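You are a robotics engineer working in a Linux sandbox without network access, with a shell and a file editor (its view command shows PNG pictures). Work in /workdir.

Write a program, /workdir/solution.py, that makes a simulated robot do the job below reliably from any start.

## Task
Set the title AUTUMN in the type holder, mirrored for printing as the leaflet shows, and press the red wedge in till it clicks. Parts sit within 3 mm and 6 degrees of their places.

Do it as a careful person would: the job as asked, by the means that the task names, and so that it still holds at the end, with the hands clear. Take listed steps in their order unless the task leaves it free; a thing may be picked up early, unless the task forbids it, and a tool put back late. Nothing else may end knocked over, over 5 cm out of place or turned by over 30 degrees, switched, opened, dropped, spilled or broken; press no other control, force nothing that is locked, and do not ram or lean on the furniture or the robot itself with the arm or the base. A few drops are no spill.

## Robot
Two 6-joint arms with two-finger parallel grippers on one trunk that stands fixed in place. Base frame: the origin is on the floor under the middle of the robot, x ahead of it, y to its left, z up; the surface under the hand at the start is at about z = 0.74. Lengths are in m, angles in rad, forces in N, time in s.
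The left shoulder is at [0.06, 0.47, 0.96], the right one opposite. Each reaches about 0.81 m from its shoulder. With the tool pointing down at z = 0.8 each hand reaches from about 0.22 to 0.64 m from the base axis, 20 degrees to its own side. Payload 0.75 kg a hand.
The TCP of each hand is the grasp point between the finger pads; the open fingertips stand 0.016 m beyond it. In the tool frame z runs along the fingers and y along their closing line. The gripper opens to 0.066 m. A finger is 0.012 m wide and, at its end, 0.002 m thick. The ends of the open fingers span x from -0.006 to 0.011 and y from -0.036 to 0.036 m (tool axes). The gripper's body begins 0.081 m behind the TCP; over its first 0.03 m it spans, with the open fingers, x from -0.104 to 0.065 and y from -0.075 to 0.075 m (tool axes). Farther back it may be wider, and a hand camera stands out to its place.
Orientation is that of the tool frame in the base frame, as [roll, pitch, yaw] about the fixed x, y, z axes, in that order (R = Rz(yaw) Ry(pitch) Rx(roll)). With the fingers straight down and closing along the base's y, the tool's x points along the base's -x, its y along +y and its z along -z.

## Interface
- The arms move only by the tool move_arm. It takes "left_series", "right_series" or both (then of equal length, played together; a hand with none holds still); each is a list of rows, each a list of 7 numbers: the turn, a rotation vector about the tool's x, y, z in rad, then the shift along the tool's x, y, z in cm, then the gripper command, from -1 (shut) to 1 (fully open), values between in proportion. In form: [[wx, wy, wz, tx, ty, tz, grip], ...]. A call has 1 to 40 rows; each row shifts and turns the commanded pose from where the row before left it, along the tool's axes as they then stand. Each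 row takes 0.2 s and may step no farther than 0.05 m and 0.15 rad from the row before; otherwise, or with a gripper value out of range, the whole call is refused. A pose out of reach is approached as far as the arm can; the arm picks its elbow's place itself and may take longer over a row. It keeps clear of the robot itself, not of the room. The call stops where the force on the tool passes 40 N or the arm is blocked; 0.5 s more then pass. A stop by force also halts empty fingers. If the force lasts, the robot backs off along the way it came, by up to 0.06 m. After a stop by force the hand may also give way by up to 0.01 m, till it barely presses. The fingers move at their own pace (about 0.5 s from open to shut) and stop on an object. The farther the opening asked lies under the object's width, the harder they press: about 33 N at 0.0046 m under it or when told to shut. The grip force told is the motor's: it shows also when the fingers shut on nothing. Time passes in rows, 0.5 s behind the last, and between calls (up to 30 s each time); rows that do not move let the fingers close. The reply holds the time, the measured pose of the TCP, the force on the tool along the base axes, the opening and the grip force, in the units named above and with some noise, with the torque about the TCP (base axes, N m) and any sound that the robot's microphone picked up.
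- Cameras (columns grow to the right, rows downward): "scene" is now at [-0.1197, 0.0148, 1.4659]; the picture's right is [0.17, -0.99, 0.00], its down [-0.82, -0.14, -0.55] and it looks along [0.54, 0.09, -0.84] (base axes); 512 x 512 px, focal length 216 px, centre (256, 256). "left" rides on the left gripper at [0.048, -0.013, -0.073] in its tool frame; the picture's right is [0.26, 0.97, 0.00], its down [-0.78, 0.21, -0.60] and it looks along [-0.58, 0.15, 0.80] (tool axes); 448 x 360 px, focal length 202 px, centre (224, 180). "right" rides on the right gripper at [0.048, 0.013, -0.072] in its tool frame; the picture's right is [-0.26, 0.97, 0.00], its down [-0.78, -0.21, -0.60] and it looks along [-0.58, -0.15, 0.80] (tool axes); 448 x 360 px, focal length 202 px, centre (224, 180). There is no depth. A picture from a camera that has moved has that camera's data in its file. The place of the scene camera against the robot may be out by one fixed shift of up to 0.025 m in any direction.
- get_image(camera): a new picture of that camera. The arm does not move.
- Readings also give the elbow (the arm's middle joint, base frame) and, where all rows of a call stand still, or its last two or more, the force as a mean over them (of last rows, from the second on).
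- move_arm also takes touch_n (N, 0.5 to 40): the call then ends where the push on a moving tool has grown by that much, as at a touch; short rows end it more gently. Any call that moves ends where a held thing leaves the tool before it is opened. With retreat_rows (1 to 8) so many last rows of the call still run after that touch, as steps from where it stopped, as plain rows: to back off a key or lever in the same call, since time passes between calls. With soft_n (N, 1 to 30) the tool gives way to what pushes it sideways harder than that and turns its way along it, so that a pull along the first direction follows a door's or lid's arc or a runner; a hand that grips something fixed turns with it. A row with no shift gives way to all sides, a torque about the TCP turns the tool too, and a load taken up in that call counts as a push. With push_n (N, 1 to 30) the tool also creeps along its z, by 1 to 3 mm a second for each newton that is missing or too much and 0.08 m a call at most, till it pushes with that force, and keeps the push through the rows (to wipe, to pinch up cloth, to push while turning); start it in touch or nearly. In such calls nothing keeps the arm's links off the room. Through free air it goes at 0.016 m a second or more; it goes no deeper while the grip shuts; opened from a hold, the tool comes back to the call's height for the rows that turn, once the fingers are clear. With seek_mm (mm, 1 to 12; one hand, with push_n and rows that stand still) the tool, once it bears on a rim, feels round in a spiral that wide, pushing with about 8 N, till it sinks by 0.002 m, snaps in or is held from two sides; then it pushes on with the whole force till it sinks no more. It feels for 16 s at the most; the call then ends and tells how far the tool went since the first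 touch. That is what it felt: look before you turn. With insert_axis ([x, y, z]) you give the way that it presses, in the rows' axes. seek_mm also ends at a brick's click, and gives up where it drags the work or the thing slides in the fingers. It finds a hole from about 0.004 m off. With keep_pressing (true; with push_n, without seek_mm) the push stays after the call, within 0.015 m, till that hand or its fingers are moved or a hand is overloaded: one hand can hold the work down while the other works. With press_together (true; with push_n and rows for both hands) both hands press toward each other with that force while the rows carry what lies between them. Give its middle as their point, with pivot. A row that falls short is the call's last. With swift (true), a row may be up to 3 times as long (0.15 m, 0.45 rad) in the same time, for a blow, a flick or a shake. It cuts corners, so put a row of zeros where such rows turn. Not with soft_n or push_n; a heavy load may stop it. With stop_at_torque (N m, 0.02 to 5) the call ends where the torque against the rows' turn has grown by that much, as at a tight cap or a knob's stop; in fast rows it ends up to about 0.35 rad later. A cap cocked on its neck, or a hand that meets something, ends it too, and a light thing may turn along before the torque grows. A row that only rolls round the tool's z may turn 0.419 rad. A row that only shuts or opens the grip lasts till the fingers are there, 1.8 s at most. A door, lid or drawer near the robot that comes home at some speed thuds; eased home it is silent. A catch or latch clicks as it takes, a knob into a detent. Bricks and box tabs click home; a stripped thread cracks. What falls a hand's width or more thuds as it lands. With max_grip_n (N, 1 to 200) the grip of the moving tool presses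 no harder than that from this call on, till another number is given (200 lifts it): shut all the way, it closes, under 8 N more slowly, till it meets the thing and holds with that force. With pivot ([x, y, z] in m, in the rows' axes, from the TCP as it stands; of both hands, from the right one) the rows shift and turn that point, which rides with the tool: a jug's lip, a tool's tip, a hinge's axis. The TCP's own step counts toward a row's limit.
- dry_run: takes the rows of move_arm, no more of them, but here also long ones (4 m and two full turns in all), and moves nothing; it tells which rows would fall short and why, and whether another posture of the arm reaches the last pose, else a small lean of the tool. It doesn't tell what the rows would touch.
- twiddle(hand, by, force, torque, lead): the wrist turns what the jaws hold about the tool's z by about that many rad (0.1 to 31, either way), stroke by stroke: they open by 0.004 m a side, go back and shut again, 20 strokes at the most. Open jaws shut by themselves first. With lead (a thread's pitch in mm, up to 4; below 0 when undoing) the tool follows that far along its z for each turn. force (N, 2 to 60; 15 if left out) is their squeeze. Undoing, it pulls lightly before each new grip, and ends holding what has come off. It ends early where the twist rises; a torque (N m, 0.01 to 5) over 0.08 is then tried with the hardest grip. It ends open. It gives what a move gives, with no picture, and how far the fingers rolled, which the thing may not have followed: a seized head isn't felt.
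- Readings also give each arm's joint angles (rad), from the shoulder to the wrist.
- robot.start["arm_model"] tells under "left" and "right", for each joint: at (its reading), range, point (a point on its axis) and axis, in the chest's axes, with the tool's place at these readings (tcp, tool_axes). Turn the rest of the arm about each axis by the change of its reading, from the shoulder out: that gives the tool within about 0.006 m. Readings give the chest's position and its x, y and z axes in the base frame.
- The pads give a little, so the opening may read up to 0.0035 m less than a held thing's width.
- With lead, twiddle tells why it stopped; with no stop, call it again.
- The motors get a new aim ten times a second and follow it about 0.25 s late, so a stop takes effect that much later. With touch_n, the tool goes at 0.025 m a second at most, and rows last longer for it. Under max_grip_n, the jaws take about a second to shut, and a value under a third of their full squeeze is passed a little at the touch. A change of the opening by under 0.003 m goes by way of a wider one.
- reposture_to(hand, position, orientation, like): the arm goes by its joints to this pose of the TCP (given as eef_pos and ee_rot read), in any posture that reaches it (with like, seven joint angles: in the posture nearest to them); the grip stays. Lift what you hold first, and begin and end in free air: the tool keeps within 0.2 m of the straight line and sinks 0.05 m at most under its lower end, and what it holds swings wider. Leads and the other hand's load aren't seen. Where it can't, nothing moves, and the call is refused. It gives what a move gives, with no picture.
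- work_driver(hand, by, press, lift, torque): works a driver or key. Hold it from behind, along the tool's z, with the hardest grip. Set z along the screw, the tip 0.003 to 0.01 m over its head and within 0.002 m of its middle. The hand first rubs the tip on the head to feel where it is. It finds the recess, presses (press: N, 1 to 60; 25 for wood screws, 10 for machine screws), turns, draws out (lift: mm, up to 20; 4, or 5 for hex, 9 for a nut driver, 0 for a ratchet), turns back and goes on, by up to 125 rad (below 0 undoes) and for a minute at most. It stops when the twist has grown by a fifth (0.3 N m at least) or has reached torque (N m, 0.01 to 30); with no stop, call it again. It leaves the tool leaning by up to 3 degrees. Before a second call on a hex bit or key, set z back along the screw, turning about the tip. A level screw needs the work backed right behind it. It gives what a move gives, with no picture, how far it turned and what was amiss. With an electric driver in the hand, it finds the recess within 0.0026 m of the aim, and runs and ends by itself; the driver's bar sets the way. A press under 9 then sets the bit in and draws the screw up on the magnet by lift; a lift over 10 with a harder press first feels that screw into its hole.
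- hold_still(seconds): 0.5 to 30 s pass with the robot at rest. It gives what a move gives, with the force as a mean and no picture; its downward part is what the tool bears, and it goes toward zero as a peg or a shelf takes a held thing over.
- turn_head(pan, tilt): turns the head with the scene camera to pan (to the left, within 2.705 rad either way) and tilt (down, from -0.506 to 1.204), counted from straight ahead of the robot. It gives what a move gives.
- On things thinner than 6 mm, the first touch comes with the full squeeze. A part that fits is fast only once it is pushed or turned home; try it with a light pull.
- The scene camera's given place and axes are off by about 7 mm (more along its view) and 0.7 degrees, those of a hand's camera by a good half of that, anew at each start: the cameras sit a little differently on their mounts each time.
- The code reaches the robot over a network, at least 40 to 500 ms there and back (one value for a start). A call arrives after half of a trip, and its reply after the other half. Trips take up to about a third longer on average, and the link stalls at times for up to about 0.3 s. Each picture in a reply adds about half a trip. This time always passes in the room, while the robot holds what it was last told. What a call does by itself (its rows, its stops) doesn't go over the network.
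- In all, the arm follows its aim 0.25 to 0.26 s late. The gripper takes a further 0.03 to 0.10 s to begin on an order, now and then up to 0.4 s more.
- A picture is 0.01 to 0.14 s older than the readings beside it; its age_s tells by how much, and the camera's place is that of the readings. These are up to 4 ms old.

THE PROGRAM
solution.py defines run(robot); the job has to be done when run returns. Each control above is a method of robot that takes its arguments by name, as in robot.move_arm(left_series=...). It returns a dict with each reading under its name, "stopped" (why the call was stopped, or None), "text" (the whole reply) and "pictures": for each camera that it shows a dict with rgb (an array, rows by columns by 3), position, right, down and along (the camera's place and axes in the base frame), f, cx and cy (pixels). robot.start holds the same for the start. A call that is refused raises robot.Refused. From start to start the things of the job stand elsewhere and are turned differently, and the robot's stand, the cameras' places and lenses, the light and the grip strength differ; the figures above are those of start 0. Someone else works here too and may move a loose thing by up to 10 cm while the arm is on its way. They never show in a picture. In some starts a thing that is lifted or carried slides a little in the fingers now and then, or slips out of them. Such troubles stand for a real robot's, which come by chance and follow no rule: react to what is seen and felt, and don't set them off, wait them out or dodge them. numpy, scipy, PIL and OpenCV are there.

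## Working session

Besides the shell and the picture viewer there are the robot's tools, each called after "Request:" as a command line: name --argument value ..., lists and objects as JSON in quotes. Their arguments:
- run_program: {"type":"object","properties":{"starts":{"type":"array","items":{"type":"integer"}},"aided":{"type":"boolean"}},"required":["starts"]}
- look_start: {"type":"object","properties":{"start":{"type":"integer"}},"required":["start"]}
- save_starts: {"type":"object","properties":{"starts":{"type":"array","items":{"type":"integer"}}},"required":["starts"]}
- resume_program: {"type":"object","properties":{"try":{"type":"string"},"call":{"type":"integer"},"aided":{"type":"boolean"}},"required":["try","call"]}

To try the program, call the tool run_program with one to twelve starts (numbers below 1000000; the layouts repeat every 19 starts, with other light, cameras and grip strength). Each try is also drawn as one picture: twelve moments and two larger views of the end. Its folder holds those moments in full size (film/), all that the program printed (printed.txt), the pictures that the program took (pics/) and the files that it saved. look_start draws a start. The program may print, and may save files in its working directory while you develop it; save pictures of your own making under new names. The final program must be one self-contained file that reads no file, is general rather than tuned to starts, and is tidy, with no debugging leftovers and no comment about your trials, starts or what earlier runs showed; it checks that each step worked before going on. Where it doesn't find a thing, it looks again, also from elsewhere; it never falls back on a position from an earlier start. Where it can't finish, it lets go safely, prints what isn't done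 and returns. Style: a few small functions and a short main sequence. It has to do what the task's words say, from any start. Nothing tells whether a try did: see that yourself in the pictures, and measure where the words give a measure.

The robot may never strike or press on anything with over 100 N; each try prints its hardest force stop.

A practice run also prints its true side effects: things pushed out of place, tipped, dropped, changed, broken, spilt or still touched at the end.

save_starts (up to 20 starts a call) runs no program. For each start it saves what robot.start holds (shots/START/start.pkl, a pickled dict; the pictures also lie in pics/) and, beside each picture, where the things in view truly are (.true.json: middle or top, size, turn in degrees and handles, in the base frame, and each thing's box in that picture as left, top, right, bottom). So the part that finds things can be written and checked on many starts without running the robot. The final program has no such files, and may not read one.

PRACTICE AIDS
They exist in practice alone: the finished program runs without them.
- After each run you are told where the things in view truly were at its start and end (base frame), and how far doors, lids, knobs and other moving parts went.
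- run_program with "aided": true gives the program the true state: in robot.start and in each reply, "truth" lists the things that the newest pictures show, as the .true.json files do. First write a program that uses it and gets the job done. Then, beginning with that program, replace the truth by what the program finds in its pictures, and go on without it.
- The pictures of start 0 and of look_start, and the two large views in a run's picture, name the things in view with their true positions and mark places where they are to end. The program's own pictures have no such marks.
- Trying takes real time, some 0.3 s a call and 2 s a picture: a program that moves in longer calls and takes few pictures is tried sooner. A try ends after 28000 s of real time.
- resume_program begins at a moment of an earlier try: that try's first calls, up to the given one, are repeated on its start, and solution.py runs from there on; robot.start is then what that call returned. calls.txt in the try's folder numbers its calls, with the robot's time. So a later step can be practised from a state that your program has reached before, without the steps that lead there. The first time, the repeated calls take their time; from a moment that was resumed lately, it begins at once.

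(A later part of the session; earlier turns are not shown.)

View /workdir/pics/all_scene.png

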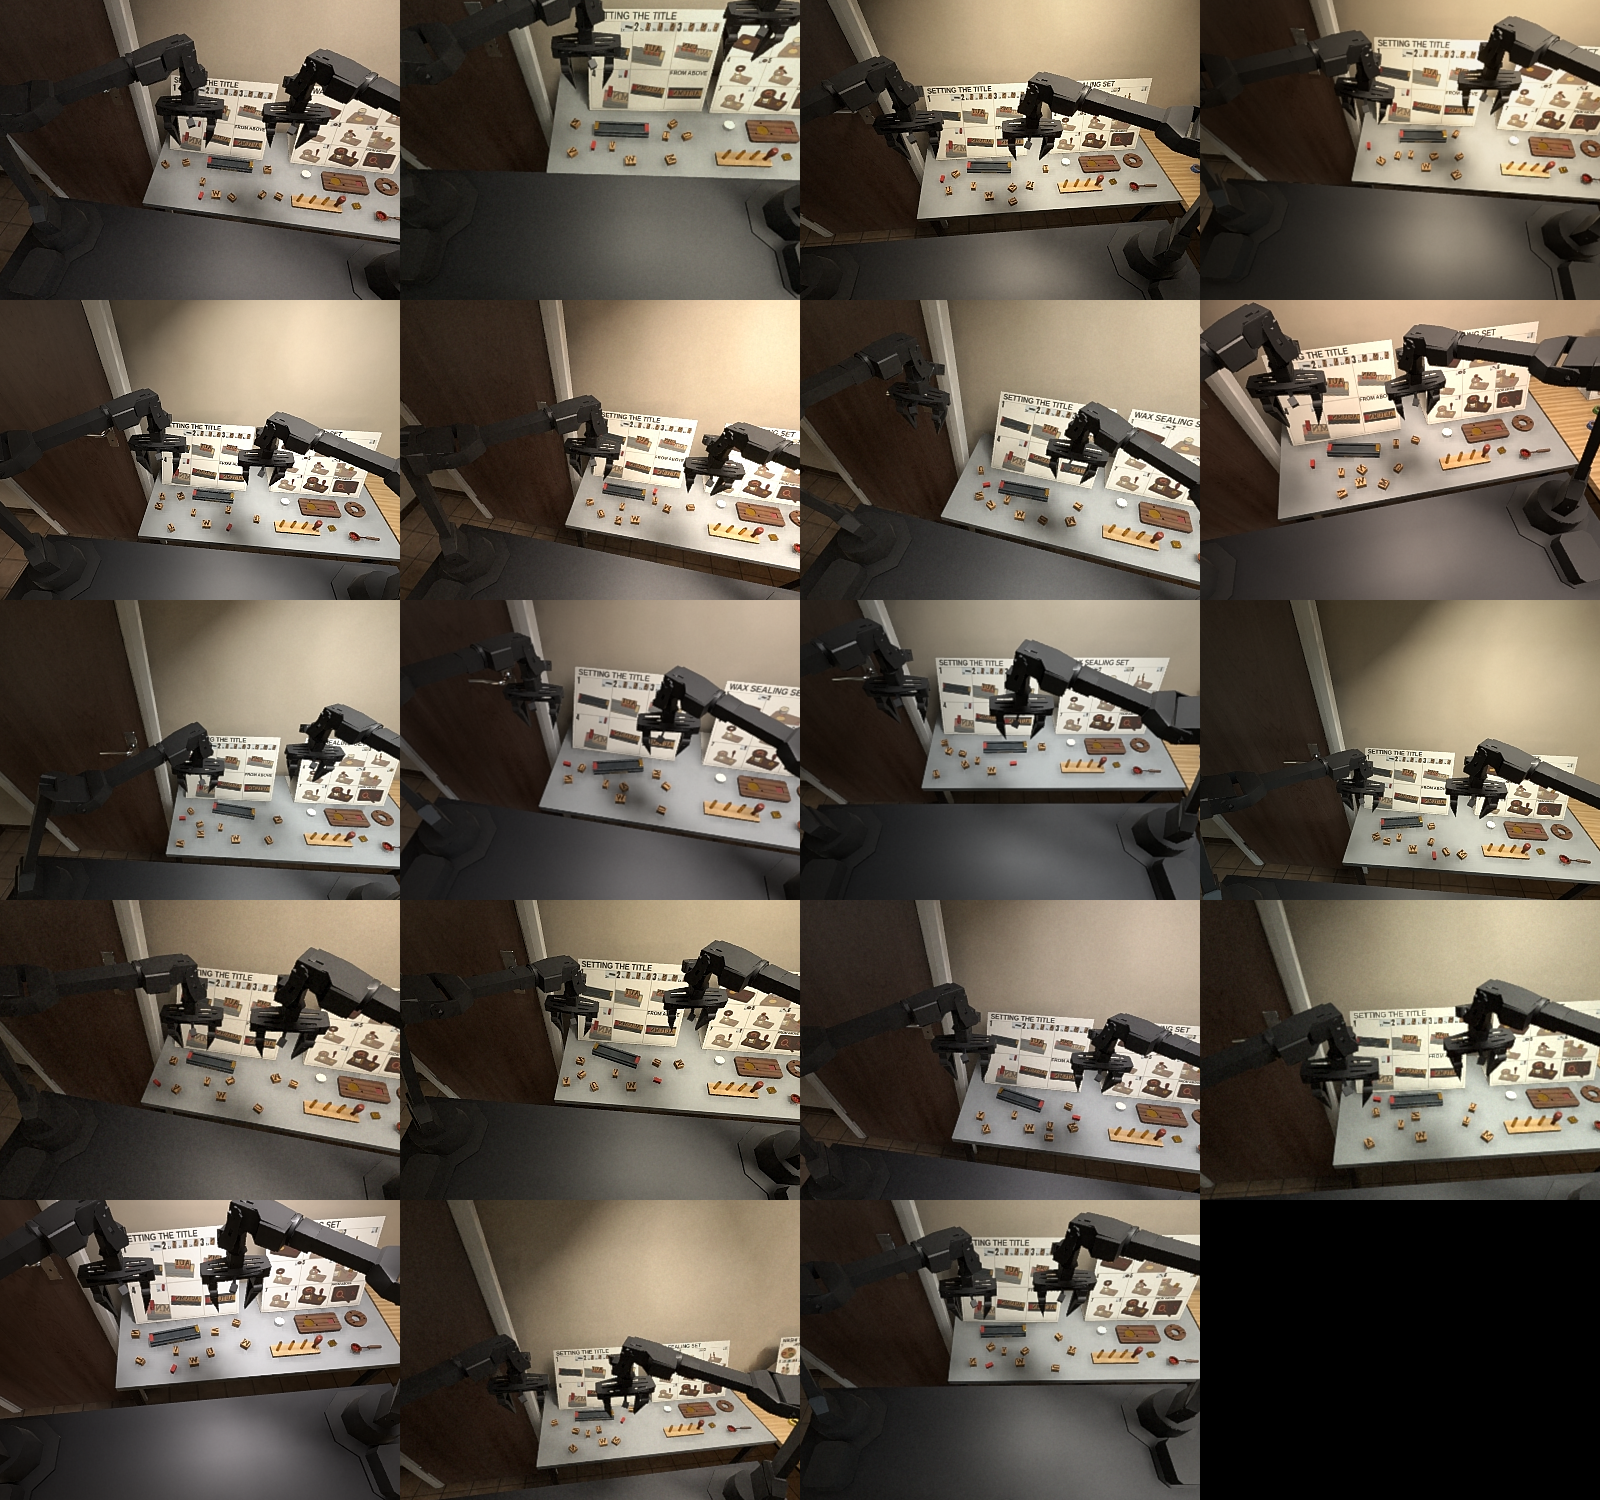

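Request:
look_start --start 13

```text
time_s: 0.0
left_eef_pos: [0.391, 0.1439, 0.9546]
left_ee_rot: [3.133, -0.01, 3.138]
left_wrist_force: [-0.1, 0.7, -0.1]
left_torque: [0.02, 0.0, -0.02]
left_grip_width: 0.0661
left_grasp_force: 0.0
left_joint angles: [0.778, 0.407, 0.0, 1.358, 0.002, 1.393, 0.773]
left_elbow: [0.1829, 0.3479, 1.2121]
right_eef_pos: [0.3724, -0.1868, 1.0178]
right_ee_rot: [-3.135, -0.013, -3.136]
right_wrist_force: [-0.2, 0.9, 0.8]
right_torque: [0.04, 0.0, -0.01]
right_grip_width: 0.0661
right_grasp_force: 0.1
right_joint angles: [0.735, 0.225, 0.0, 1.419, 0.003, 1.513, 0.728]
right_elbow: [0.1529, -0.386, 1.239]
chest position: [0.0, 0.0001, 0.96]
chest axes: [[1.0, 0.0004, 0.0], [-0.0004, 1.0, 0.0], [0.0, 0.0, 1.0]]
head pan, tilt: [0.075, 1.054]
pictures: runs/002_start13/pics/000_scene.png, runs/002_start13/pics/000_right.png, runs/002_start13/pics/000_left.png
```

```bash
cd /workdir; ls -R runs | head -30; python3 -c "
from PIL import Image
W=Image.new('RGB',(448*4,360*2))
for i,c in enumerate(['left','right']):
    W.paste(Image.open(f'runs/002_start13/pics/000_{c}.png').resize((896,720),Image.LANCZOS),(i*896,0))
W.save('pics/a.png')
"
```

```text
runs:
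002_start13

runs/002_start13:
pics

runs/002_start13/pics:
000_left.json
000_left.png
000_right.json
000_right.png
000_scene.json
000_scene.png
```

View /workdir/pics/a.png

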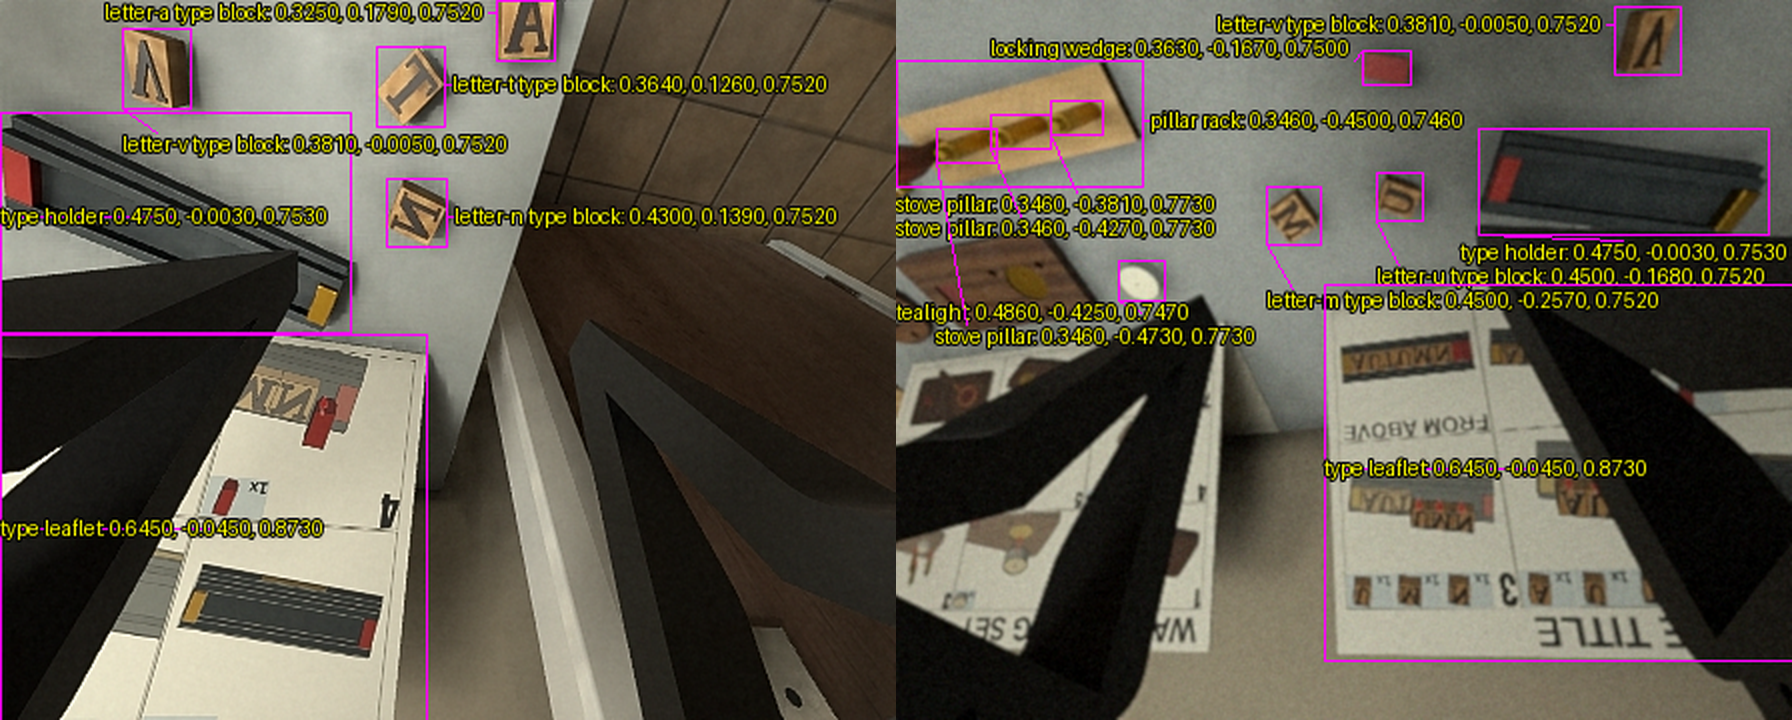

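```bash
mkdir -p /workdir/dev; cd /workdir; cat > dev/base.py <<'EOF'
import numpy as np, pickle, time
from scipy.spatial.transform import Rotation as Rot
LOG=[]
def rec(r,tag=''):
    LOG.append((tag,r)); return r
def dump(name='log.pkl'):
    pickle.dump(LOG,open(name,'wb'))
def down(yaw,tilt=0.0,side=0.0):
    return Rot.from_euler('z',yaw).as_matrix()@np.diag([-1.,1,-1])@Rot.from_euler('y',tilt).as_matrix()@Rot.from_euler('x',side).as_matrix()
class Arm:
    def __init__(s,robot,side):
        s.robot,s.side=robot,side; s.last=robot.start
        s.p,s.R=s.read(); s.grip=1.0
    def read(s):
        return np.array(s.last[s.side+'_eef_pos']),Rot.from_euler('xyz',s.last[s.side+'_ee_rot']).as_matrix()
    def rows(s,p,R,step=0.03,turn=0.14,hold=2):
        w=Rot.from_matrix(s.R.T@R).as_rotvec(); d=np.array(p)-s.p
        n=max(1,int(np.ceil(max(np.linalg.norm(d)/step,np.linalg.norm(w)/turn))))
        out=[];Rc=s.R
        for i in range(n):
            out.append([*(w/n),*(Rc.T@d/n*100),s.grip]); Rc=Rc@Rot.from_rotvec(w/n).as_matrix()
        return [[float(x) for x in r] for r in out]+[[0,0,0,0,0,0,s.grip]]*hold
    def go(s,p,R=None,grip=None,tag='',step=0.03,hold=2,**kw):
        if R is None:R=s.R
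        if grip is not None:s.grip=grip
        rows=s.rows(p,R,step=step,hold=hold)
        t=time.time()
        s.last=rec(s.robot.move_arm(**{s.side+'_series':rows},**kw),tag)
        s.p,s.R=np.array(p,float),R
        m,Rm=s.read()
        print(tag,s.side,'cmd',np.round(s.p,4),'err mm',np.round((m-s.p)*1000,1),'rot',np.round(np.degrees(Rot.from_matrix(Rm@s.R.T).as_rotvec()),2),'F',s.last[s.side+'_wrist_force'],'w',s.last[s.side+'_grip_width'],s.last['stopped'],list(s.last['pictures']),'t',s.last['time_s'],round(time.time()-t,1))
        return s.last
EOF
cat > dev/e1.py <<'EOF'
def run(robot):
    L,R=Arm(robot,'left'),Arm(robot,'right')
    rec(robot.start,'start')
    print([m for m in dir(robot) if not m.startswith('_')])
    r=robot.dry_run(left_series=[[0,0,0,0,0,0,1]]); print(r)
    for i in range(2): r=L.go(L.p,tag='zero')
    print(r['text']); print({k:v for k,v in r.items() if k not in('pictures','text','truth')})
    r=rec(robot.get_image(camera='left'),'img'); print(r['text'],list(r['pictures']))
    R.go([0.3,-0.3,1.0],down(0),tag='park')
    L.go([0.40,0.0,0.92],down(0),tag='leaflet')
    L.go([0.45,0.0,0.86],down(0),tag='h1')
    L.go([0.47,0.0,0.81],down(0),tag='h2')
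    L.go([0.47,0.06,0.80],down(0),tag='h3')
    L.go([0.47,-0.07,0.80],down(0),tag='h4')
    L.go([0.47,-0.05,0.82],down(-np.pi/2),tag='h5')
    L.go([0.48,-0.07,0.795],down(-np.pi/2),tag='h6')
    L.go([0.47,0.05,0.82],down(np.pi/2),tag='h7')
    L.go([0.48,0.065,0.795],down(np.pi/2),tag='h8')
    L.go([0.312,0.091,0.82],down(np.pi/2),tag='w1')
    L.go([0.312,0.091,0.785],down(np.pi/2),tag='w2')
    L.go([0.300,0.091,0.785],down(0),tag='w3')
    L.go([0.312,0.091,0.785],down(-np.pi/2),tag='w4')
    L.go([0.35,0.05,0.95],down(0),tag='up')
    L.go(L.p,grip=-1,tag='shut',hold=5)
    L.go(L.p,grip=0,tag='half',hold=5)
    dump()
EOF
cat dev/base.py dev/e1.py > solution.py
```

```text
(no output)
```

Request:
run_program --starts '[0]' --aided true

```text
start 0: the program ran to its end; ended at 43 s after 21 calls; force stops 0; side effects: none; picture: runs/003_start0/film.png
truly, at the start (base frame, m): type holder middle [0.494, -0.007, 0.753], turned -90.0 degrees; letter-a type block middle [0.45, 0.27, 0.752], turned 141.0 degrees; letter-u type block middle [0.356, -0.21, 0.752], turned -26.0 degrees; letter-t type block middle [0.354, -0.146, 0.752], turned -127.0 degrees; letter-u type block middle [0.322, -0.03, 0.752], turned -39.0 degrees; letter-m type block middle [0.486, -0.167, 0.752], turned -175.0 degrees; letter-n type block middle [0.474, 0.183, 0.752], turned 28.0 degrees; locking wedge middle [0.312, 0.091, 0.75], turned 79.0 degrees; stove pillar middle [0.346, -0.281, 0.773], turned -90.0 degrees; stove pillar middle [0.346, -0.327, 0.773], turned -90.0 degrees; letter-w type block middle [0.326, 0.033, 0.752], turned -86.0 degrees; letter-v type block middle [0.381, 0.095, 0.752], turned -95.0 degrees; stove pillar middle [0.346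, -0.373, 0.773], turned -90.0 degrees; pillar rack middle [0.346, -0.35, 0.746], turned -90.0 degrees; seal handle middle [0.346, -0.419, 0.777], turned -90.0 degrees; tealight middle [0.486, -0.325, 0.747], turned -90.0 degrees
truly, at the end (base frame, m): type holder middle [0.494, -0.007, 0.753], turned -90.0 degrees; letter-a type block middle [0.45, 0.27, 0.752], turned 141.0 degrees; letter-u type block middle [0.356, -0.21, 0.752], turned -26.0 degrees; letter-t type block middle [0.354, -0.146, 0.752], turned -127.0 degrees; letter-u type block middle [0.322, -0.03, 0.752], turned -39.0 degrees; letter-m type block middle [0.486, -0.167, 0.752], turned -175.0 degrees; letter-n type block middle [0.474, 0.183, 0.752], turned 28.0 degrees; locking wedge middle [0.312, 0.091, 0.75], turned 79.0 degrees; stove pillar middle [0.346, -0.281, 0.773], turned -90.0 degrees; stove pillar middle [0.346, -0.327, 0.773], turned -90.0 degrees; stove pillar middle [0.346, -0.373, 0.773], turned -90.0 degrees; seal handle middle [0.346, -0.419, 0.777], turned -90.0 degrees; pillar rack middle [0.346, -0.35, 0.746], turned -90.0 degrees; letter-v type block middle [0.381, 0.095, 0.752], turned -95.0 degrees; letter-w type block middle [0.326, 0.033, 0.752], turned -86.0 degrees; tealight middle [0.486, -0.325, 0.747], turned -90.0 degrees
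ght_joint angles': [0.897, 0.234, 0.0, 1.295, 0.002, 1.627, 0.892], 'right_elbow': [0.1399, -0.3699, 1.2381], "left joints allow a turn about the tool's z of": [4.014, -1.92], 'chest position': [0.0, -0.0, 0.9599], 'chest axes': [[1.0, 0.0, 0.0], [0.0, 1.0, 0.0], [0.0, 0.0, 1.0]], 'head pan, tilt': [0.168, 0.99]}
taken ['left']
park right cmd [ 0.3 -0.3  1. ] err mm [ 0.9  0.1 -0.4] rot [0.21 0.29 0.09] F [4.8, 4.8, 1.8] w 0.066 None [] t 5.1 1.1
leaflet left cmd [0.4  0.   0.92] err mm [ 1.6 -2.2  2.6] rot [-0.03 -0.11  0.21] F [2.5, -3.5, 2.6] w 0.066 None [] t 7.8 2.0
h1 left cmd [0.45 0.   0.86] err mm [-38.3  -1.1  49.4] rot [-0.09 -0.17  0.26] F [-2.8, 3.3, 0.6] w 0.066 None [] t 8.6 0.5
h2 left cmd [0.47 0.   0.81] err mm [-38.3   1.1  50.7] rot [-0.32 -0.23  0.32] F [-0.8, 0.3, 3.1] w 0.066 None [] t 10.1 0.7
h3 left cmd [0.47 0.06 0.8 ] err mm [-43.7   6.2  29.2] rot [1.69 1.61 0.3 ] F [1.7, -2.5, -3.4] w 0.066 None [] t 11.7 0.8
h4 left cmd [ 0.47 -0.07  0.8 ] err mm [-37.6  65.7  54. ] rot [-1.07 -0.74 -0.04] F [-0.2, 1.2, 2.0] w 0.066 None [] t 13.1 1.2
h5 left cmd [ 0.47 -0.05  0.82] err mm [-43.4  67.6  32.7] rot [0.97 1.12 0.14] F [8.5, -11.0, -2.2] w 0.066 None [] t 16.6 1.6
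h6 left cmd [ 0.48  -0.07   0.795] err mm [-42.6  74.3  53.3] rot [-0.23  0.09  0.13] F [-1.2, 2.4, 1.3] w 0.066 None [] t 17.6 0.5
h7 left cmd [0.47 0.05 0.82] err mm [-48.4  74.3  43.1] rot [ 0.12  0.78 -0.18] F [9.1, -9.1, -2.5] w 0.066 None [] t 23.3 2.9
h8 left cmd [0.48  0.065 0.795] err mm [-45.8  71.6  57. ] rot [-0.97 -0.38  0.22] F [-0.6, -0.6, 2.0] w 0.066 None [] t 24.8 1.2
w1 left cmd [0.312 0.091 0.82 ] err mm [-44.9  74.8  49. ] rot [-0.11  0.09  0.1 ] F [5.7, -7.3, -2.2] w 0.066 None [] t 27.0 1.1
w2 left cmd [0.312 0.091 0.785] err mm [-42.8  72.4  57.2] rot [-0.97 -0.61  0.11] F [1.5, -0.6, 2.7] w 0.066 None [] t 28.4 0.7
w3 left cmd [0.3   0.091 0.785] err mm [-42.7  73.4  50.5] rot [-0.26 -0.12  0.32] F [2.6, -4.5, -2.1] w 0.066 None [] t 31.9 2.0
w4 left cmd [0.312 0.091 0.785] err mm [-47.2  75.   52.7] rot [-0.63 -0.21  0.24] F [-2.8, 4.6, 1.0] w 0.066 None [] t 35.4 1.6
up left cmd [0.35 0.05 0.95] err mm [-46.3  75.7  53.2] rot [-0.38 -0.23 -0.09] F [-3.4, 3.1, -1.3] w 0.066 None [] t 38.8 2.1
shut left cmd [0.35 0.05 0.95] err mm [-46.1  75.6  53.3] rot [-0.38 -0.23 -0.09] F [-3.8, 2.9, -1.6] w 0.0 None [] t 41.1 1.0
half left cmd [0.35 0.05 0.95] err mm [-46.   75.5  53.4] rot [-0.38 -0.23 -0.09] F [-1.1, 3.0, -0.5] w 0.033 None [] t 43.1 1.5
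```

```bash
cd /workdir/runs/003_start0; ls . pics; head -c 3500 printed.txt; cat calls.txt | cut -c1-200 | head -12; python3 -c "
import pickle
L=pickle.load(open('log.pkl','rb'))
for t,r in L:
    if t in('leaflet','h1','h4'): print(t,r['text'])
"
```

```text
.:
calls.txt
film
film.png
log.pkl
pics
printed.txt
solution.py

pics:
000_left.json
000_left.png
000_right.json
000_right.png
000_scene.json
000_scene.png
004_left.json
004_left.png
['Refused', 'start']
{'stopped': None, 'text': 'every row is in reach', 'every row is in reach': '', 'truth': [{'name': 'type holder', 'centre': [0.494, -0.007, 0.753], 'size': [0.194, 0.06, 0.027], 'yaw': -90.0, 'tilt': 0, 'foot_top_z': [0.74, 0.767]}, {'name': 'letter-a type block', 'centre': [0.45, 0.27, 0.752], 'size': [0.025, 0.03, 0.023], 'yaw': 141.0, 'tilt': 0, 'foot_top_z': [0.74, 0.763]}, {'name': 'letter-u type block', 'centre': [0.356, -0.21, 0.752], 'size': [0.023, 0.03, 0.023], 'yaw': -26.0, 'tilt': 0, 'foot_top_z': [0.74, 0.763]}, {'name': 'letter-t type block', 'centre': [0.354, -0.146, 0.752], 'size': [0.021, 0.03, 0.023], 'yaw': -127.0, 'tilt': 0, 'foot_top_z': [0.74, 0.763]}, {'name': 'letter-u type block', 'centre': [0.322, -0.03, 0.752], 'size': [0.023, 0.03, 0.023], 'yaw': -39.0, 'tilt': 0, 'foot_top_z': [0.74, 0.763]}, {'name': 'letter-m type block', 'centre': [0.486, -0.167, 0.752], 'size': [0.031, 0.03, 0.023], 'yaw': -175.0, 'tilt': 0, 'foot_top_z': [0.74, 0.763]}, {'name': 'letter-n type block', 'centre': [0.474, 0.183, 0.752], 'size': [0.027, 0.03, 0.023], 'yaw': 28.0, 'tilt': 0, 'foot_top_z': [0.74, 0.763]}, {'name': 'locking wedge', 'centre': [0.312, 0.091, 0.75], 'size': [0.014, 0.029, 0.02], 'yaw': 79.0, 'tilt': 0, 'foot_top_z': [0.74, 0.759]}, {'name': 'stove pillar', 'centre': [0.346, -0.281, 0.773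], 'size': [0.012, 0.012, 0.056], 'yaw': -90.0, 'tilt': 0, 'foot_top_z': [0.745, 0.801]}, {'name': 'stove pillar', 'centre': [0.346, -0.327, 0.773], 'size': [0.012, 0.012, 0.056], 'yaw': -90.0, 'tilt': 0, 'foot_top_z': [0.745, 0.801]}, {'name': 'letter-w type block', 'centre': [0.326, 0.033, 0.752], 'size': [0.035, 0.03, 0.023], 'yaw': -86.0, 'tilt': 0, 'foot_top_z': [0.74, 0.763]}, {'name': 'letter-v type block', 'centre': [0.381, 0.095, 0.752], 'size': [0.019, 0.03, 0.023], 'yaw': -95.0, 'tilt': 0, 'foot_top_z': [0.74, 0.763]}, {'name': 'stove pillar', 'centre': [0.346, -0.373, 0.773], 'size': [0.012, 0.012, 0.056], 'yaw': -90.0, 'tilt': 0, 'foot_top_z': [0.745, 0.801]}, {'name': 'pillar rack', 'centre': [0.346, -0.35, 0.746], 'size': [0.18, 0.05, 0.012], 'yaw': -90.0, 'tilt': 0, 'foot_top_z': [0.74, 0.752]}, {'name': 'seal handle', 'centre': [0.346, -0.419, 0.777], 'size': [0.024, 0.024, 0.066], 'yaw': -90.0, 'tilt': 0, 'foot_top_z': [0.744, 0.81]}, {'name': 'tealight', 'centre': [0.486, -0.325, 0.747], 'size': [0.038, 0.038, 0.015], 'yaw': -90.0, 'tilt': 0, 'foot_top_z': [0.74, 0.755]}], 'pictures': {}}
zero left cmd [0.2707 0.1009 1.0764] err mm [0.2 0.1 0. ] rot [ 0.06 -0.   -0.  ] F [0.4, -1.0, 0.8] w 0.066 None [] t 1.4 0.6
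zero left cmd [0.2707 0.1009 1.0764] err mm [0.2 0.1 0. ] rot [ 0.06 -0.   -0.  ] F [0.7, 0.2, 1.0] w 0.066 None [] t 2.6 0.9
time_s: 2.6
left_eef_pos: [0.2709, 0.101, 1.0764]
left_ee_rot: [3.128, -0.007, 3.138]
left_wrist_force: [0.7, 0.2, 1.0]
left_mean force: [0.61, -0.47, 0.57]
left_torque: [0.03, 0.06, 0.01]
left_grip_width: 0.066
left_grasp_force: 0.1
left_joint angles: [1.052, 0.246, 0.0, 1.192, 0.0, 1.719, 1.047]
left_elbow: [0.1249, 0.3562, 1.2359]
right_eef_pos: [0.3245, -0.1382, 1.051]
right_ee_rot: [-3.131, -0.011, -3.138]
right_wrist_force: [1.2, 1.8, 0.7]
right_mean force: [2.05, 2.39, 1.11]
right_torque: [-0.09, 0.01, 0.01]
right_grip_width: 0.066
right_grasp_force: 0.0
right_joint angles: [0.897, 0.234, 0.0, 1.295, 0.002, 1.627, 0.892]
right_elbow: [0.1399, -0.3699, 1.2381]
left joints allow a turn about the tool's z of: [4.014, -1.92]
chest position: [0.0, -0.0, 0.91 0.1 s dry_run
2 1.4 s move_arm
3 2.6 s move_arm
4 2.8 s get_image
5 5.1 s move_arm
6 7.8 s move_arm
7 8.6 s move_arm
8 10.1 s move_arm
9 11.7 s move_arm
10 13.1 s move_arm
11 16.6 s move_arm
12 17.6 s move_arm
leaflet time_s: 7.8
left_eef_pos: [0.4016, -0.0022, 0.9226]
left_ee_rot: [-3.141, 0.002, -3.138]
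left_wrist_force: [2.5, -3.5, 2.6]
left_mean force: [-2.14, 3.02, -0.19]
left_torque: [0.19, 0.1, 0.04]
left_grip_width: 0.066
left_grasp_force: 0.0
left_joint angles: [0.944, 1.044, 0.0, 0.316, -0.002, 1.78, 0.948]
left_elbow: [0.2291, 0.2359, 1.059]
right_eef_pos: [0.3007, -0.3001, 0.9994]
right_ee_rot: [3.138, -0.005, -3.14]
right_wrist_force: [4.3, 4.0, 1.8]
right_mean force: [4.97, 4.36, 1.88]
right_torque: [-0.16, 0.11, 0.04]
right_grip_width: 0.066
right_grasp_force: 0.0
right_joint angles: [0.611, -0.187, 0.0, 1.983, 0.007, 1.351, 0.607]
right_elbow: [0.0621, -0.468, 1.2662]
left joints allow a turn about the tool's z of: [4.014, -2.094]
chest position: [0.0, -0.0, 0.9599]
chest axes: [[1.0, 0.0, 0.0], [0.0, 1.0, 0.0], [0.0, 0.0, 1.0]]
head pan, tilt: [0.168, 0.99]
h1 time_s: 8.6
left_eef_pos: [0.4117, -0.0011, 0.9094]
left_ee_rot: [-3.14, 0.003, -3.137]
left_wrist_force: [-2.8, 3.3, 0.6]
left_torque: [-0.15, -0.13, 0.01]
left_grip_width: 0.066
left_grasp_force: 0.0
left_joint angles: [0.93, 1.101, 0.0, 0.248, 0.0, 1.791, 0.934]
left_elbow: [0.236, 0.234, 1.043]
left hand out of reach, approached as far as the arm can: row 1 (row 1: the arm is stretched; short by 0.009 m and 0.0 rad)
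right_eef_pos: [0.3007, -0.3002, 0.9993]
right_ee_rot: [3.138, -0.005, -3.14]
right_wrist_force: [4.9, 3.8, 1.8]
right_torque: [-0.16, 0.11, -0.02]
right_grip_width: 0.066
right_grasp_force: 0.1
right_joint angles: [0.611, -0.187, 0.0, 1.983, 0.007, 1.351, 0.607]
right_elbow: [0.062, -0.469, 1.266]
left joints allow a turn about the tool's z of: [3.84, -2.094]
chest position: [0.0, -0.0, 0.9599]
chest axes: [[1.0, 0.0, 0.0], [0.0, 1.0, 0.0], [0.0, 0.0, 1.0]]
head pan, tilt: [0.168, 0.99]
h4 time_s: 13.1
left_eef_pos: [0.4324, -0.0043, 0.854]
left_ee_rot: [-3.123, 0.013, 3.141]
left_wrist_force: [-0.2, 1.2, 2.0]
left_torque: [-0.2, -0.13, -0.03]
left_grip_width: 0.066
left_grasp_force: 0.0
left_joint angles: [0.904, 1.197, 0.0, 0.239, 0.003, 1.682, 0.904]
left_elbow: [0.2461, 0.2331, 1.0142]
left hand out of reach, approached as far as the arm can: row 3 (row 3: joint 2 at its end (1 is at the shoulder); short by 0.016 m and 0.0 rad)
right_eef_pos: [0.3001, -0.3004, 0.9991]
right_ee_rot: [3.138, -0.005, 3.141]
right_wrist_force: [4.4, 3.0, 0.9]
right_torque: [-0.14, 0.07, -0.01]
right_grip_width: 0.066
right_grasp_force: 0.0
right_joint angles: [0.611, -0.188, 0.0, 1.984, 0.007, 1.349, 0.607]
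right_elbow: [0.062, -0.469, 1.266]
left joints allow a turn about the tool's z of: [3.84, -2.094]
chest position: [0.0, -0.0, 0.9599]
chest axes: [[1.0, 0.0, 0.0], [0.0, 1.0, 0.0], [0.0, 0.0, 1.0]]
head pan, tilt: [0.168, 0.99]
```

```bash
cd /workdir; cat > dev/base.py <<'EOF'
import numpy as np, pickle, time
from scipy.spatial.transform import Rotation as Rot
np.set_printoptions(suppress=True,linewidth=200,precision=4)
LOG=[]
def rec(r,tag=''):
    LOG.append((tag,r)); return r
def dump(name='log.pkl'):
    pickle.dump(LOG,open(name,'wb'))
def rz(a): return Rot.from_euler('z',a).as_matrix()
def ry(a): return Rot.from_euler('y',a).as_matrix()
def rx(a): return Rot.from_euler('x',a).as_matrix()
SIGN={'left':-1,'right':1}
L1,L2,L3,CR=0.30594,0.3,0.1998,0.1974
def shoulder(side): return np.array([0.06,-0.47*SIGN[side],0.96])
def fk(side,q):
    s=SIGN[side]; A=rz(s*q[0]); F=A@ry(q[1]+q[2]); R=F@rz(s*q[3])@ry(q[4])@rz(s*q[5])
    return shoulder(side)+L1*(A@ry(q[1]+CR))[:,2]+L2*F[:,2]+L3*R[:,2],R
def ik(side,p,R):
    s=SIGN[side]; w=np.asarray(p)-L3*R[:,2]-shoulder(side); d=np.linalg.norm(w)
    c=(d*d-L1*L1-L2*L2)/(2*L1*L2)
    if abs(c)>1: return None
    b=np.arccos(c); az=np.arctan2(w[1],w[0])
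    up=np.arccos(w[2]/d)-np.arctan2(L2*np.sin(b),L1+L2*np.cos(b))
    W=(rz(az)@ry(up+b)).T@R
    return np.array([s*az,up-CR,b+CR,s*np.arctan2(W[1,2],W[0,2]),np.arccos(W[2,2]),s*np.arctan2(W[2,1],-W[2,0])])
def down(yaw,tilt=0.0,side=0.0):
    return rz(yaw)@np.diag([-1.,1,-1])@ry(tilt)@rx(side)
def lean(side,p,yaw,t):
    d=np.array(p)-shoulder(side); az=np.arctan2(d[1],d[0])
    return rz(az)@ry(-t)@rz(-az)@down(yaw)
class Arm:
    def __init__(s,robot,side):
        s.robot,s.side=robot,side; s.last=robot.start
        s.p,s.R=s.read(); s.grip=1.0
    def read(s):
        return np.array(s.last[s.side+'_eef_pos']),Rot.from_euler('xyz',s.last[s.side+'_ee_rot']).as_matrix()
    def rows(s,p,R,step=0.03,turn=0.14,hold=2):
        q0,q1=ik(s.side,s.p,s.R),ik(s.side,p,R)
        assert q1 is not None,('unreachable',p)
        n=max(1,int(np.ceil(max(np.linalg.norm(np.array(p)-s.p)/step,np.abs(q1-q0).sum()/turn))))
        out=[];pc,Rc=s.p,s.R
        for i in range(1,n+1):
            pn=s.p+(np.array(p)-s.p)*i/n; Rn=fk(s.side,q0+(q1-q0)*i/n)[1]
            out.append([*Rot.from_matrix(Rc.T@Rn).as_rotvec(),*(Rc.T@(pn-pc)*100),s.grip]); pc,Rc=pn,Rn
        return [[float(x) for x in r] for r in out]+[[0,0,0,0,0,0,s.grip]]*hold
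    def go(s,p,R=None,grip=None,tag='',step=0.03,hold=2,quiet=False,**kw):
        if R is None:R=s.R
        if grip is not None:s.grip=grip
        rows=s.rows(p,R,step=step,hold=hold)
        for i in range(0,len(rows),40):
            s.last=s.robot.move_arm(**{s.side+'_series':rows[i:i+40]},**kw)
        s.p,s.R=np.array(p,float),R
        s.last['cmd']=(s.side,s.p,s.R); rec(s.last,tag)
        m,Rm=s.read(); q=np.delete(s.last[s.side+'_joint angles'],2)
        odd=[l for l in s.last['text'].split('\n') if 'reach' in l or 'sound' in l or 'heard' in l]
        if not quiet: print(tag,s.side,np.round(s.p,3),'mm',np.round((m-s.p)*1000,1),'dq',np.round((q-ik(s.side,p,R))*1000).astype(int),'F',s.last[s.side+'_wrist_force'],'w',s.last[s.side+'_grip_width'],s.last['stopped'] or '',odd or '')
        if s.last['stopped'] or any('reach' in l for l in odd): s.p,s.R=m,Rm
        return s.last
    def look(s,tag='',cam=None):
        return rec(s.robot.get_image(camera=cam or s.side),'img:'+tag)
EOF
cat > dev/e2.py <<'EOF'
def run(robot):
    L,R=Arm(robot,'left'),Arm(robot,'right')
    rec(robot.start,'start')
    R.go([0.3,-0.3,1.0],down(0),tag='park')
    def v(p,yaw,t,tag):
        L.go(p,lean('left',p,yaw,t),tag=tag); L.look(tag)
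    v([0.44,0.06,0.92],0,0.5,'leaflet')
    v([0.47,0.10,0.84],0,0.3,'h1')
    v([0.47,0.16,0.80],0,0.1,'h2')
    v([0.47,0.04,0.80],0,0.3,'h3')
    v([0.47,0.04,0.80],-np.pi/2,0.3,'h4')
    v([0.47,0.12,0.83],-np.pi/2,0.1,'h5')
    v([0.47,0.16,0.80],np.pi/2,0.1,'h6')
    v([0.47,0.11,0.80],np.pi/2,0.1,'h7')
    w=np.array([0.336,0.278,0.79])
    for k,y in enumerate([147,57,-33,-123]):
        v(w,np.radians(y),0,f'w{k}')
    v([0.35,0.1,0.9],0,0,'up')
    R.look('other')
    L.go(L.p,grip=-1,tag='shut',hold=5);L.look('shut')
    L.go(L.p,grip=0,tag='half',hold=5);L.look('half')
    dump()
EOF
cat dev/base.py dev/e2.py > solution.py
cat > dev/sheet.py <<'EOF'
import pickle,sys,numpy as np,cv2
def load(d): return pickle.load(open(f'/workdir/runs/{d}/log.pkl','rb'))
def sheet(ims,out,cols=3,scale=1.4,labels=None):
    T=[]
    for i,im in enumerate(ims):
        t=cv2.resize(np.ascontiguousarray(im[:,:,::-1]),None,fx=scale,fy=scale,interpolation=cv2.INTER_CUBIC)
        if labels: cv2.putText(t,str(labels[i]),(4,16),0,0.55,(0,255,255),2)
        T.append(t)
    h=max(t.shape[0] for t in T);w=max(t.shape[1] for t in T)
    S=np.zeros((h*((len(T)+cols-1)//cols),w*cols,3),np.uint8)
    for i,t in enumerate(T): S[i//cols*h:i//cols*h+t.shape[0],i%cols*w:i%cols*w+t.shape[1]]=t
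    cv2.imwrite('/workdir/pics/'+out,S)
if __name__=='__main__':
    L=[(t[4:],list(r['pictures'].values())[0]['rgb']) for t,r in load(sys.argv[1]) if t.startswith('img:')]
    if len(sys.argv)>4: L=[x for x in L if x[0] in sys.argv[4:]]
    sheet([x[1][::-1,::-1] for x in L],'a.png',int(sys.argv[2]),float(sys.argv[3]),[x[0] for x in L])
EOF
python3 - <<'EOF'
import sys; sys.path.insert(0,'/workdir/dev')
from base import *
import cv2
for s in [0,3,7]:
    st=pickle.load(open(f'/workdir/shots/{s}/start.pkl','rb'))
    for side in SIGN:
        q=np.delete(st['arm_model'][side]['at'],2)
        p,R=fk(side,q); print(p-st[side+'_eef_pos'], ik(side,np.array(st[side+'_eef_pos']),Rot.from_euler('xyz',st[side+'_ee_rot']).as_matrix())-q)
for s in range(19):
    st=pickle.load(open(f'/workdir/shots/{s}/start.pkl','rb'))
    print(s,[ (round(float(np.percentile(np.abs(cv2.Laplacian(st['pictures'][c]['rgb'][:,:,1].astype(np.float32),-1)),99.5))),round(st['pictures'][c]['f'],1)) for c in SIGN],end='; ')
EOF
```

```text
[ 0.0002 -0.0005 -0.0002] [ 0.0004 -0.0027  0.003  -0.0013 -0.0015  0.0006]
[ 0.0002  0.0002 -0.0001] [ 0.0004 -0.0013  0.0017 -0.0009 -0.0005  0.0015]
[-0.     -0.0003 -0.0003] [ 0.     -0.001   0.0007 -0.0011  0.0001  0.0013]
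[ 0.0005  0.0002 -0.0003] [ 0.0007 -0.0024  0.0025 -0.0008 -0.001   0.0018]
[ 0.0002 -0.0003 -0.0003] [-0.0003 -0.0011  0.0008  0.0007  0.0005  0.0003]
[ 0.0003  0.0003 -0.0003] [ 0.0007 -0.0023  0.0024 -0.0016 -0.001   0.0017]
0 [(184, 202.3), (168, 202.3)]; 1 [(55, 202.3), (62, 202.3)]; 2 [(53, 202.3), (76, 202.3)]; 3 [(55, 202.3), (49, 202.3)]; 4 [(137, 202.3), (148, 202.3)]; 5 [(59, 202.3), (178, 202.3)]; 6 [(106, 202.3), (86, 202.3)]; 7 [(168, 202.3), (94, 202.3)]; 8 [(101, 202.3), (61, 202.3)]; 9 [(71, 202.3), (54, 202.3)]; 10 [(121, 202.3), (239, 202.3)]; 11 [(82, 202.3), (151, 202.3)]; 12 [(56, 202.3), (62, 202.3)]; 13 [(203, 202.3), (60, 202.3)]; 14 [(113, 202.3), (95, 202.3)]; 15 [(176, 202.3), (70, 202.3)]; 16 [(65, 202.3), (248, 202.3)]; 17 [(154, 202.3), (58, 202.3)]; 18 [(132, 202.3), (144, 202.3)]; 
```

Request:
run_program --starts '[12]' --aided true

```text
start 12: the program ran to its end; ended at 68 s after 33 calls; force stops 0; side effects: none; picture: runs/004_start12/film.png
truly, at the start (base frame, m): type holder middle [0.48, 0.098, 0.753], turned -95.0 degrees; letter-a type block middle [0.324, 0.2, 0.752], turned 65.0 degrees; letter-u type block middle [0.303, -0.101, 0.752], turned -32.0 degrees; letter-t type block middle [0.402, 0.01, 0.752], turned -142.0 degrees; letter-u type block middle [0.435, -0.223, 0.752], turned -16.0 degrees; letter-m type block middle [0.449, -0.158, 0.752], turned 115.0 degrees; letter-n type block middle [0.455, 0.246, 0.752], turned 82.0 degrees; locking wedge middle [0.336, 0.278, 0.75], turned 147.0 degrees; letter-v type block middle [0.381, 0.095, 0.752], turned -95.0 degrees; letter-w type block middle [0.326, 0.033, 0.752], turned -86.0 degrees; stove pillar middle [0.346, -0.281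, 0.773], turned -90.0 degrees; type leaflet middle [0.639, 0.057, 0.873], turned -89.0 degrees; stove pillar middle [0.346, -0.327, 0.773], turned -90.0 degrees; stove pillar middle [0.346, -0.373, 0.773], turned -90.0 degrees; pillar rack middle [0.346, -0.35, 0.746], turned -90.0 degrees; seal handle middle [0.346, -0.419, 0.777], turned -90.0 degrees
truly, at the end (base frame, m): type holder middle [0.48, 0.098, 0.753], turned -95.0 degrees; letter-a type block middle [0.324, 0.2, 0.752], turned 65.0 degrees; letter-u type block middle [0.303, -0.101, 0.752], turned -32.0 degrees; letter-t type block middle [0.402, 0.01, 0.752], turned -142.0 degrees; letter-u type block middle [0.435, -0.223, 0.752], turned -16.0 degrees; letter-m type block middle [0.449, -0.158, 0.752], turned 115.0 degrees; letter-n type block middle [0.455, 0.246, 0.752], turned 82.0 degrees; locking wedge middle [0.336, 0.278, 0.75], turned 147.0 degrees; letter-v type block middle [0.381, 0.095, 0.752], turned -95.0 degrees; letter-w type block middle [0.326, 0.033, 0.752], turned -86.0 degrees; stove pillar middle [0.346, -0.281, 0.773], turned -90.0 degrees; stove pillar middle [0.346, -0.327, 0.773], turned -90.0 degrees; stove pillar middle [0.346, -0.373, 0.773], turned -90.0 degrees; seal handle middle [0.346, -0.419, 0.777], turned -90.0 degrees; pillar rack middle [0.346, -0.35, 0.746], turned -90.0 degrees; type leaflet middle [0.639, 0.057, 0.873], turned -89.0 degrees
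park right [ 0.3 -0.3  1. ] mm [ 0.2  1.4 -1.9] dq [-2 13 -7  9  5 -5] F [6.1, 5.0, 2.1] w 0.066  
leaflet left [0.44 0.06 0.92] mm [-1.7 -0.6  2.8] dq [ 1 -4 -4 10 11 -8] F [-3.0, 2.8, 0.9] w 0.066  
h1 left [0.47 0.1  0.84] mm [-2.3  0.4  1.8] dq [ 1 -9 11  5 -5 -1] F [-6.8, 7.0, 0.8] w 0.066  
h2 left [0.47 0.16 0.8 ] mm [ 0.8 -2.6  6. ] dq [ 1 -7 -9  7  6  2] F [-3.5, 2.6, 1.2] w 0.066  
h3 left [0.47 0.04 0.8 ] mm [-2.1  2.   2.9] dq [ -1 -10   8   2   7   1] F [-5.3, 6.2, 2.0] w 0.066  
h4 left [0.47 0.04 0.8 ] mm [ 0.1 -0.8  1.3] dq [-1  2 -6  3  5 -1] F [-8.1, 8.4, 1.7] w 0.066  
h5 left [0.47 0.12 0.83] mm [ -0.8  -1.  -10.6] dq [  2  27 -11   3  -2  -2] F [9.5, -8.7, -4.7] w 0.066  
h6 left [0.47 0.16 0.8 ] mm [-3.3 -1.6 -8.8] dq [  4  21 -10   7   5  -8] F [8.3, -6.7, -3.4] w 0.066  
h7 left [0.47 0.11 0.8 ] mm [-0.6 -0.4  1.7] dq [ 0 -4  5  3 -4  1] F [-8.4, 7.6, 1.2] w 0.066  
w0 left [0.336 0.278 0.79 ] mm [-1.  -3.7 -3.7] dq [ 8 15 -9  3 -5 47] F [5.8, -5.3, -3.7] w 0.066  
w1 left [0.336 0.278 0.79 ] mm [-0.8 -3.8 -3. ] dq [12 13 -9 -5 -4 48] F [2.3, -1.5, -4.1] w 0.066  
w2 left [0.336 0.278 0.79 ] mm [-0.9 -3.7 -2.6] dq [12 12 -8 -5 -2 54] F [2.7, -2.7, -3.8] w 0.066  
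w3 left [0.336 0.278 0.79 ] mm [-0.9 -3.7 -2.2] dq [12 12 -8 -3 -2 54] F [2.9, -1.7, -2.3] w 0.066  
up left [0.35 0.1  0.9 ] mm [ 5.8 -0.6  2.5] dq [ -4  11 -27 -12  16  33] F [-6.3, 7.4, -0.2] w 0.066  
shut left [0.35 0.1  0.9 ] mm [ 5.9 -0.9  2.4] dq [ -4  11 -27 -12  14  33] F [-1.3, 1.4, 1.7] w 0.0  
half left [0.35 0.1  0.9 ] mm [ 5.9 -1.   2.3] dq [ -4  12 -27 -12  14  35] F [-1.1, 2.4, 0.3] w 0.033
```

```bash
cd /workdir; python3 dev/sheet.py 004_start12 4 1.1
```

```text
(no output)
```

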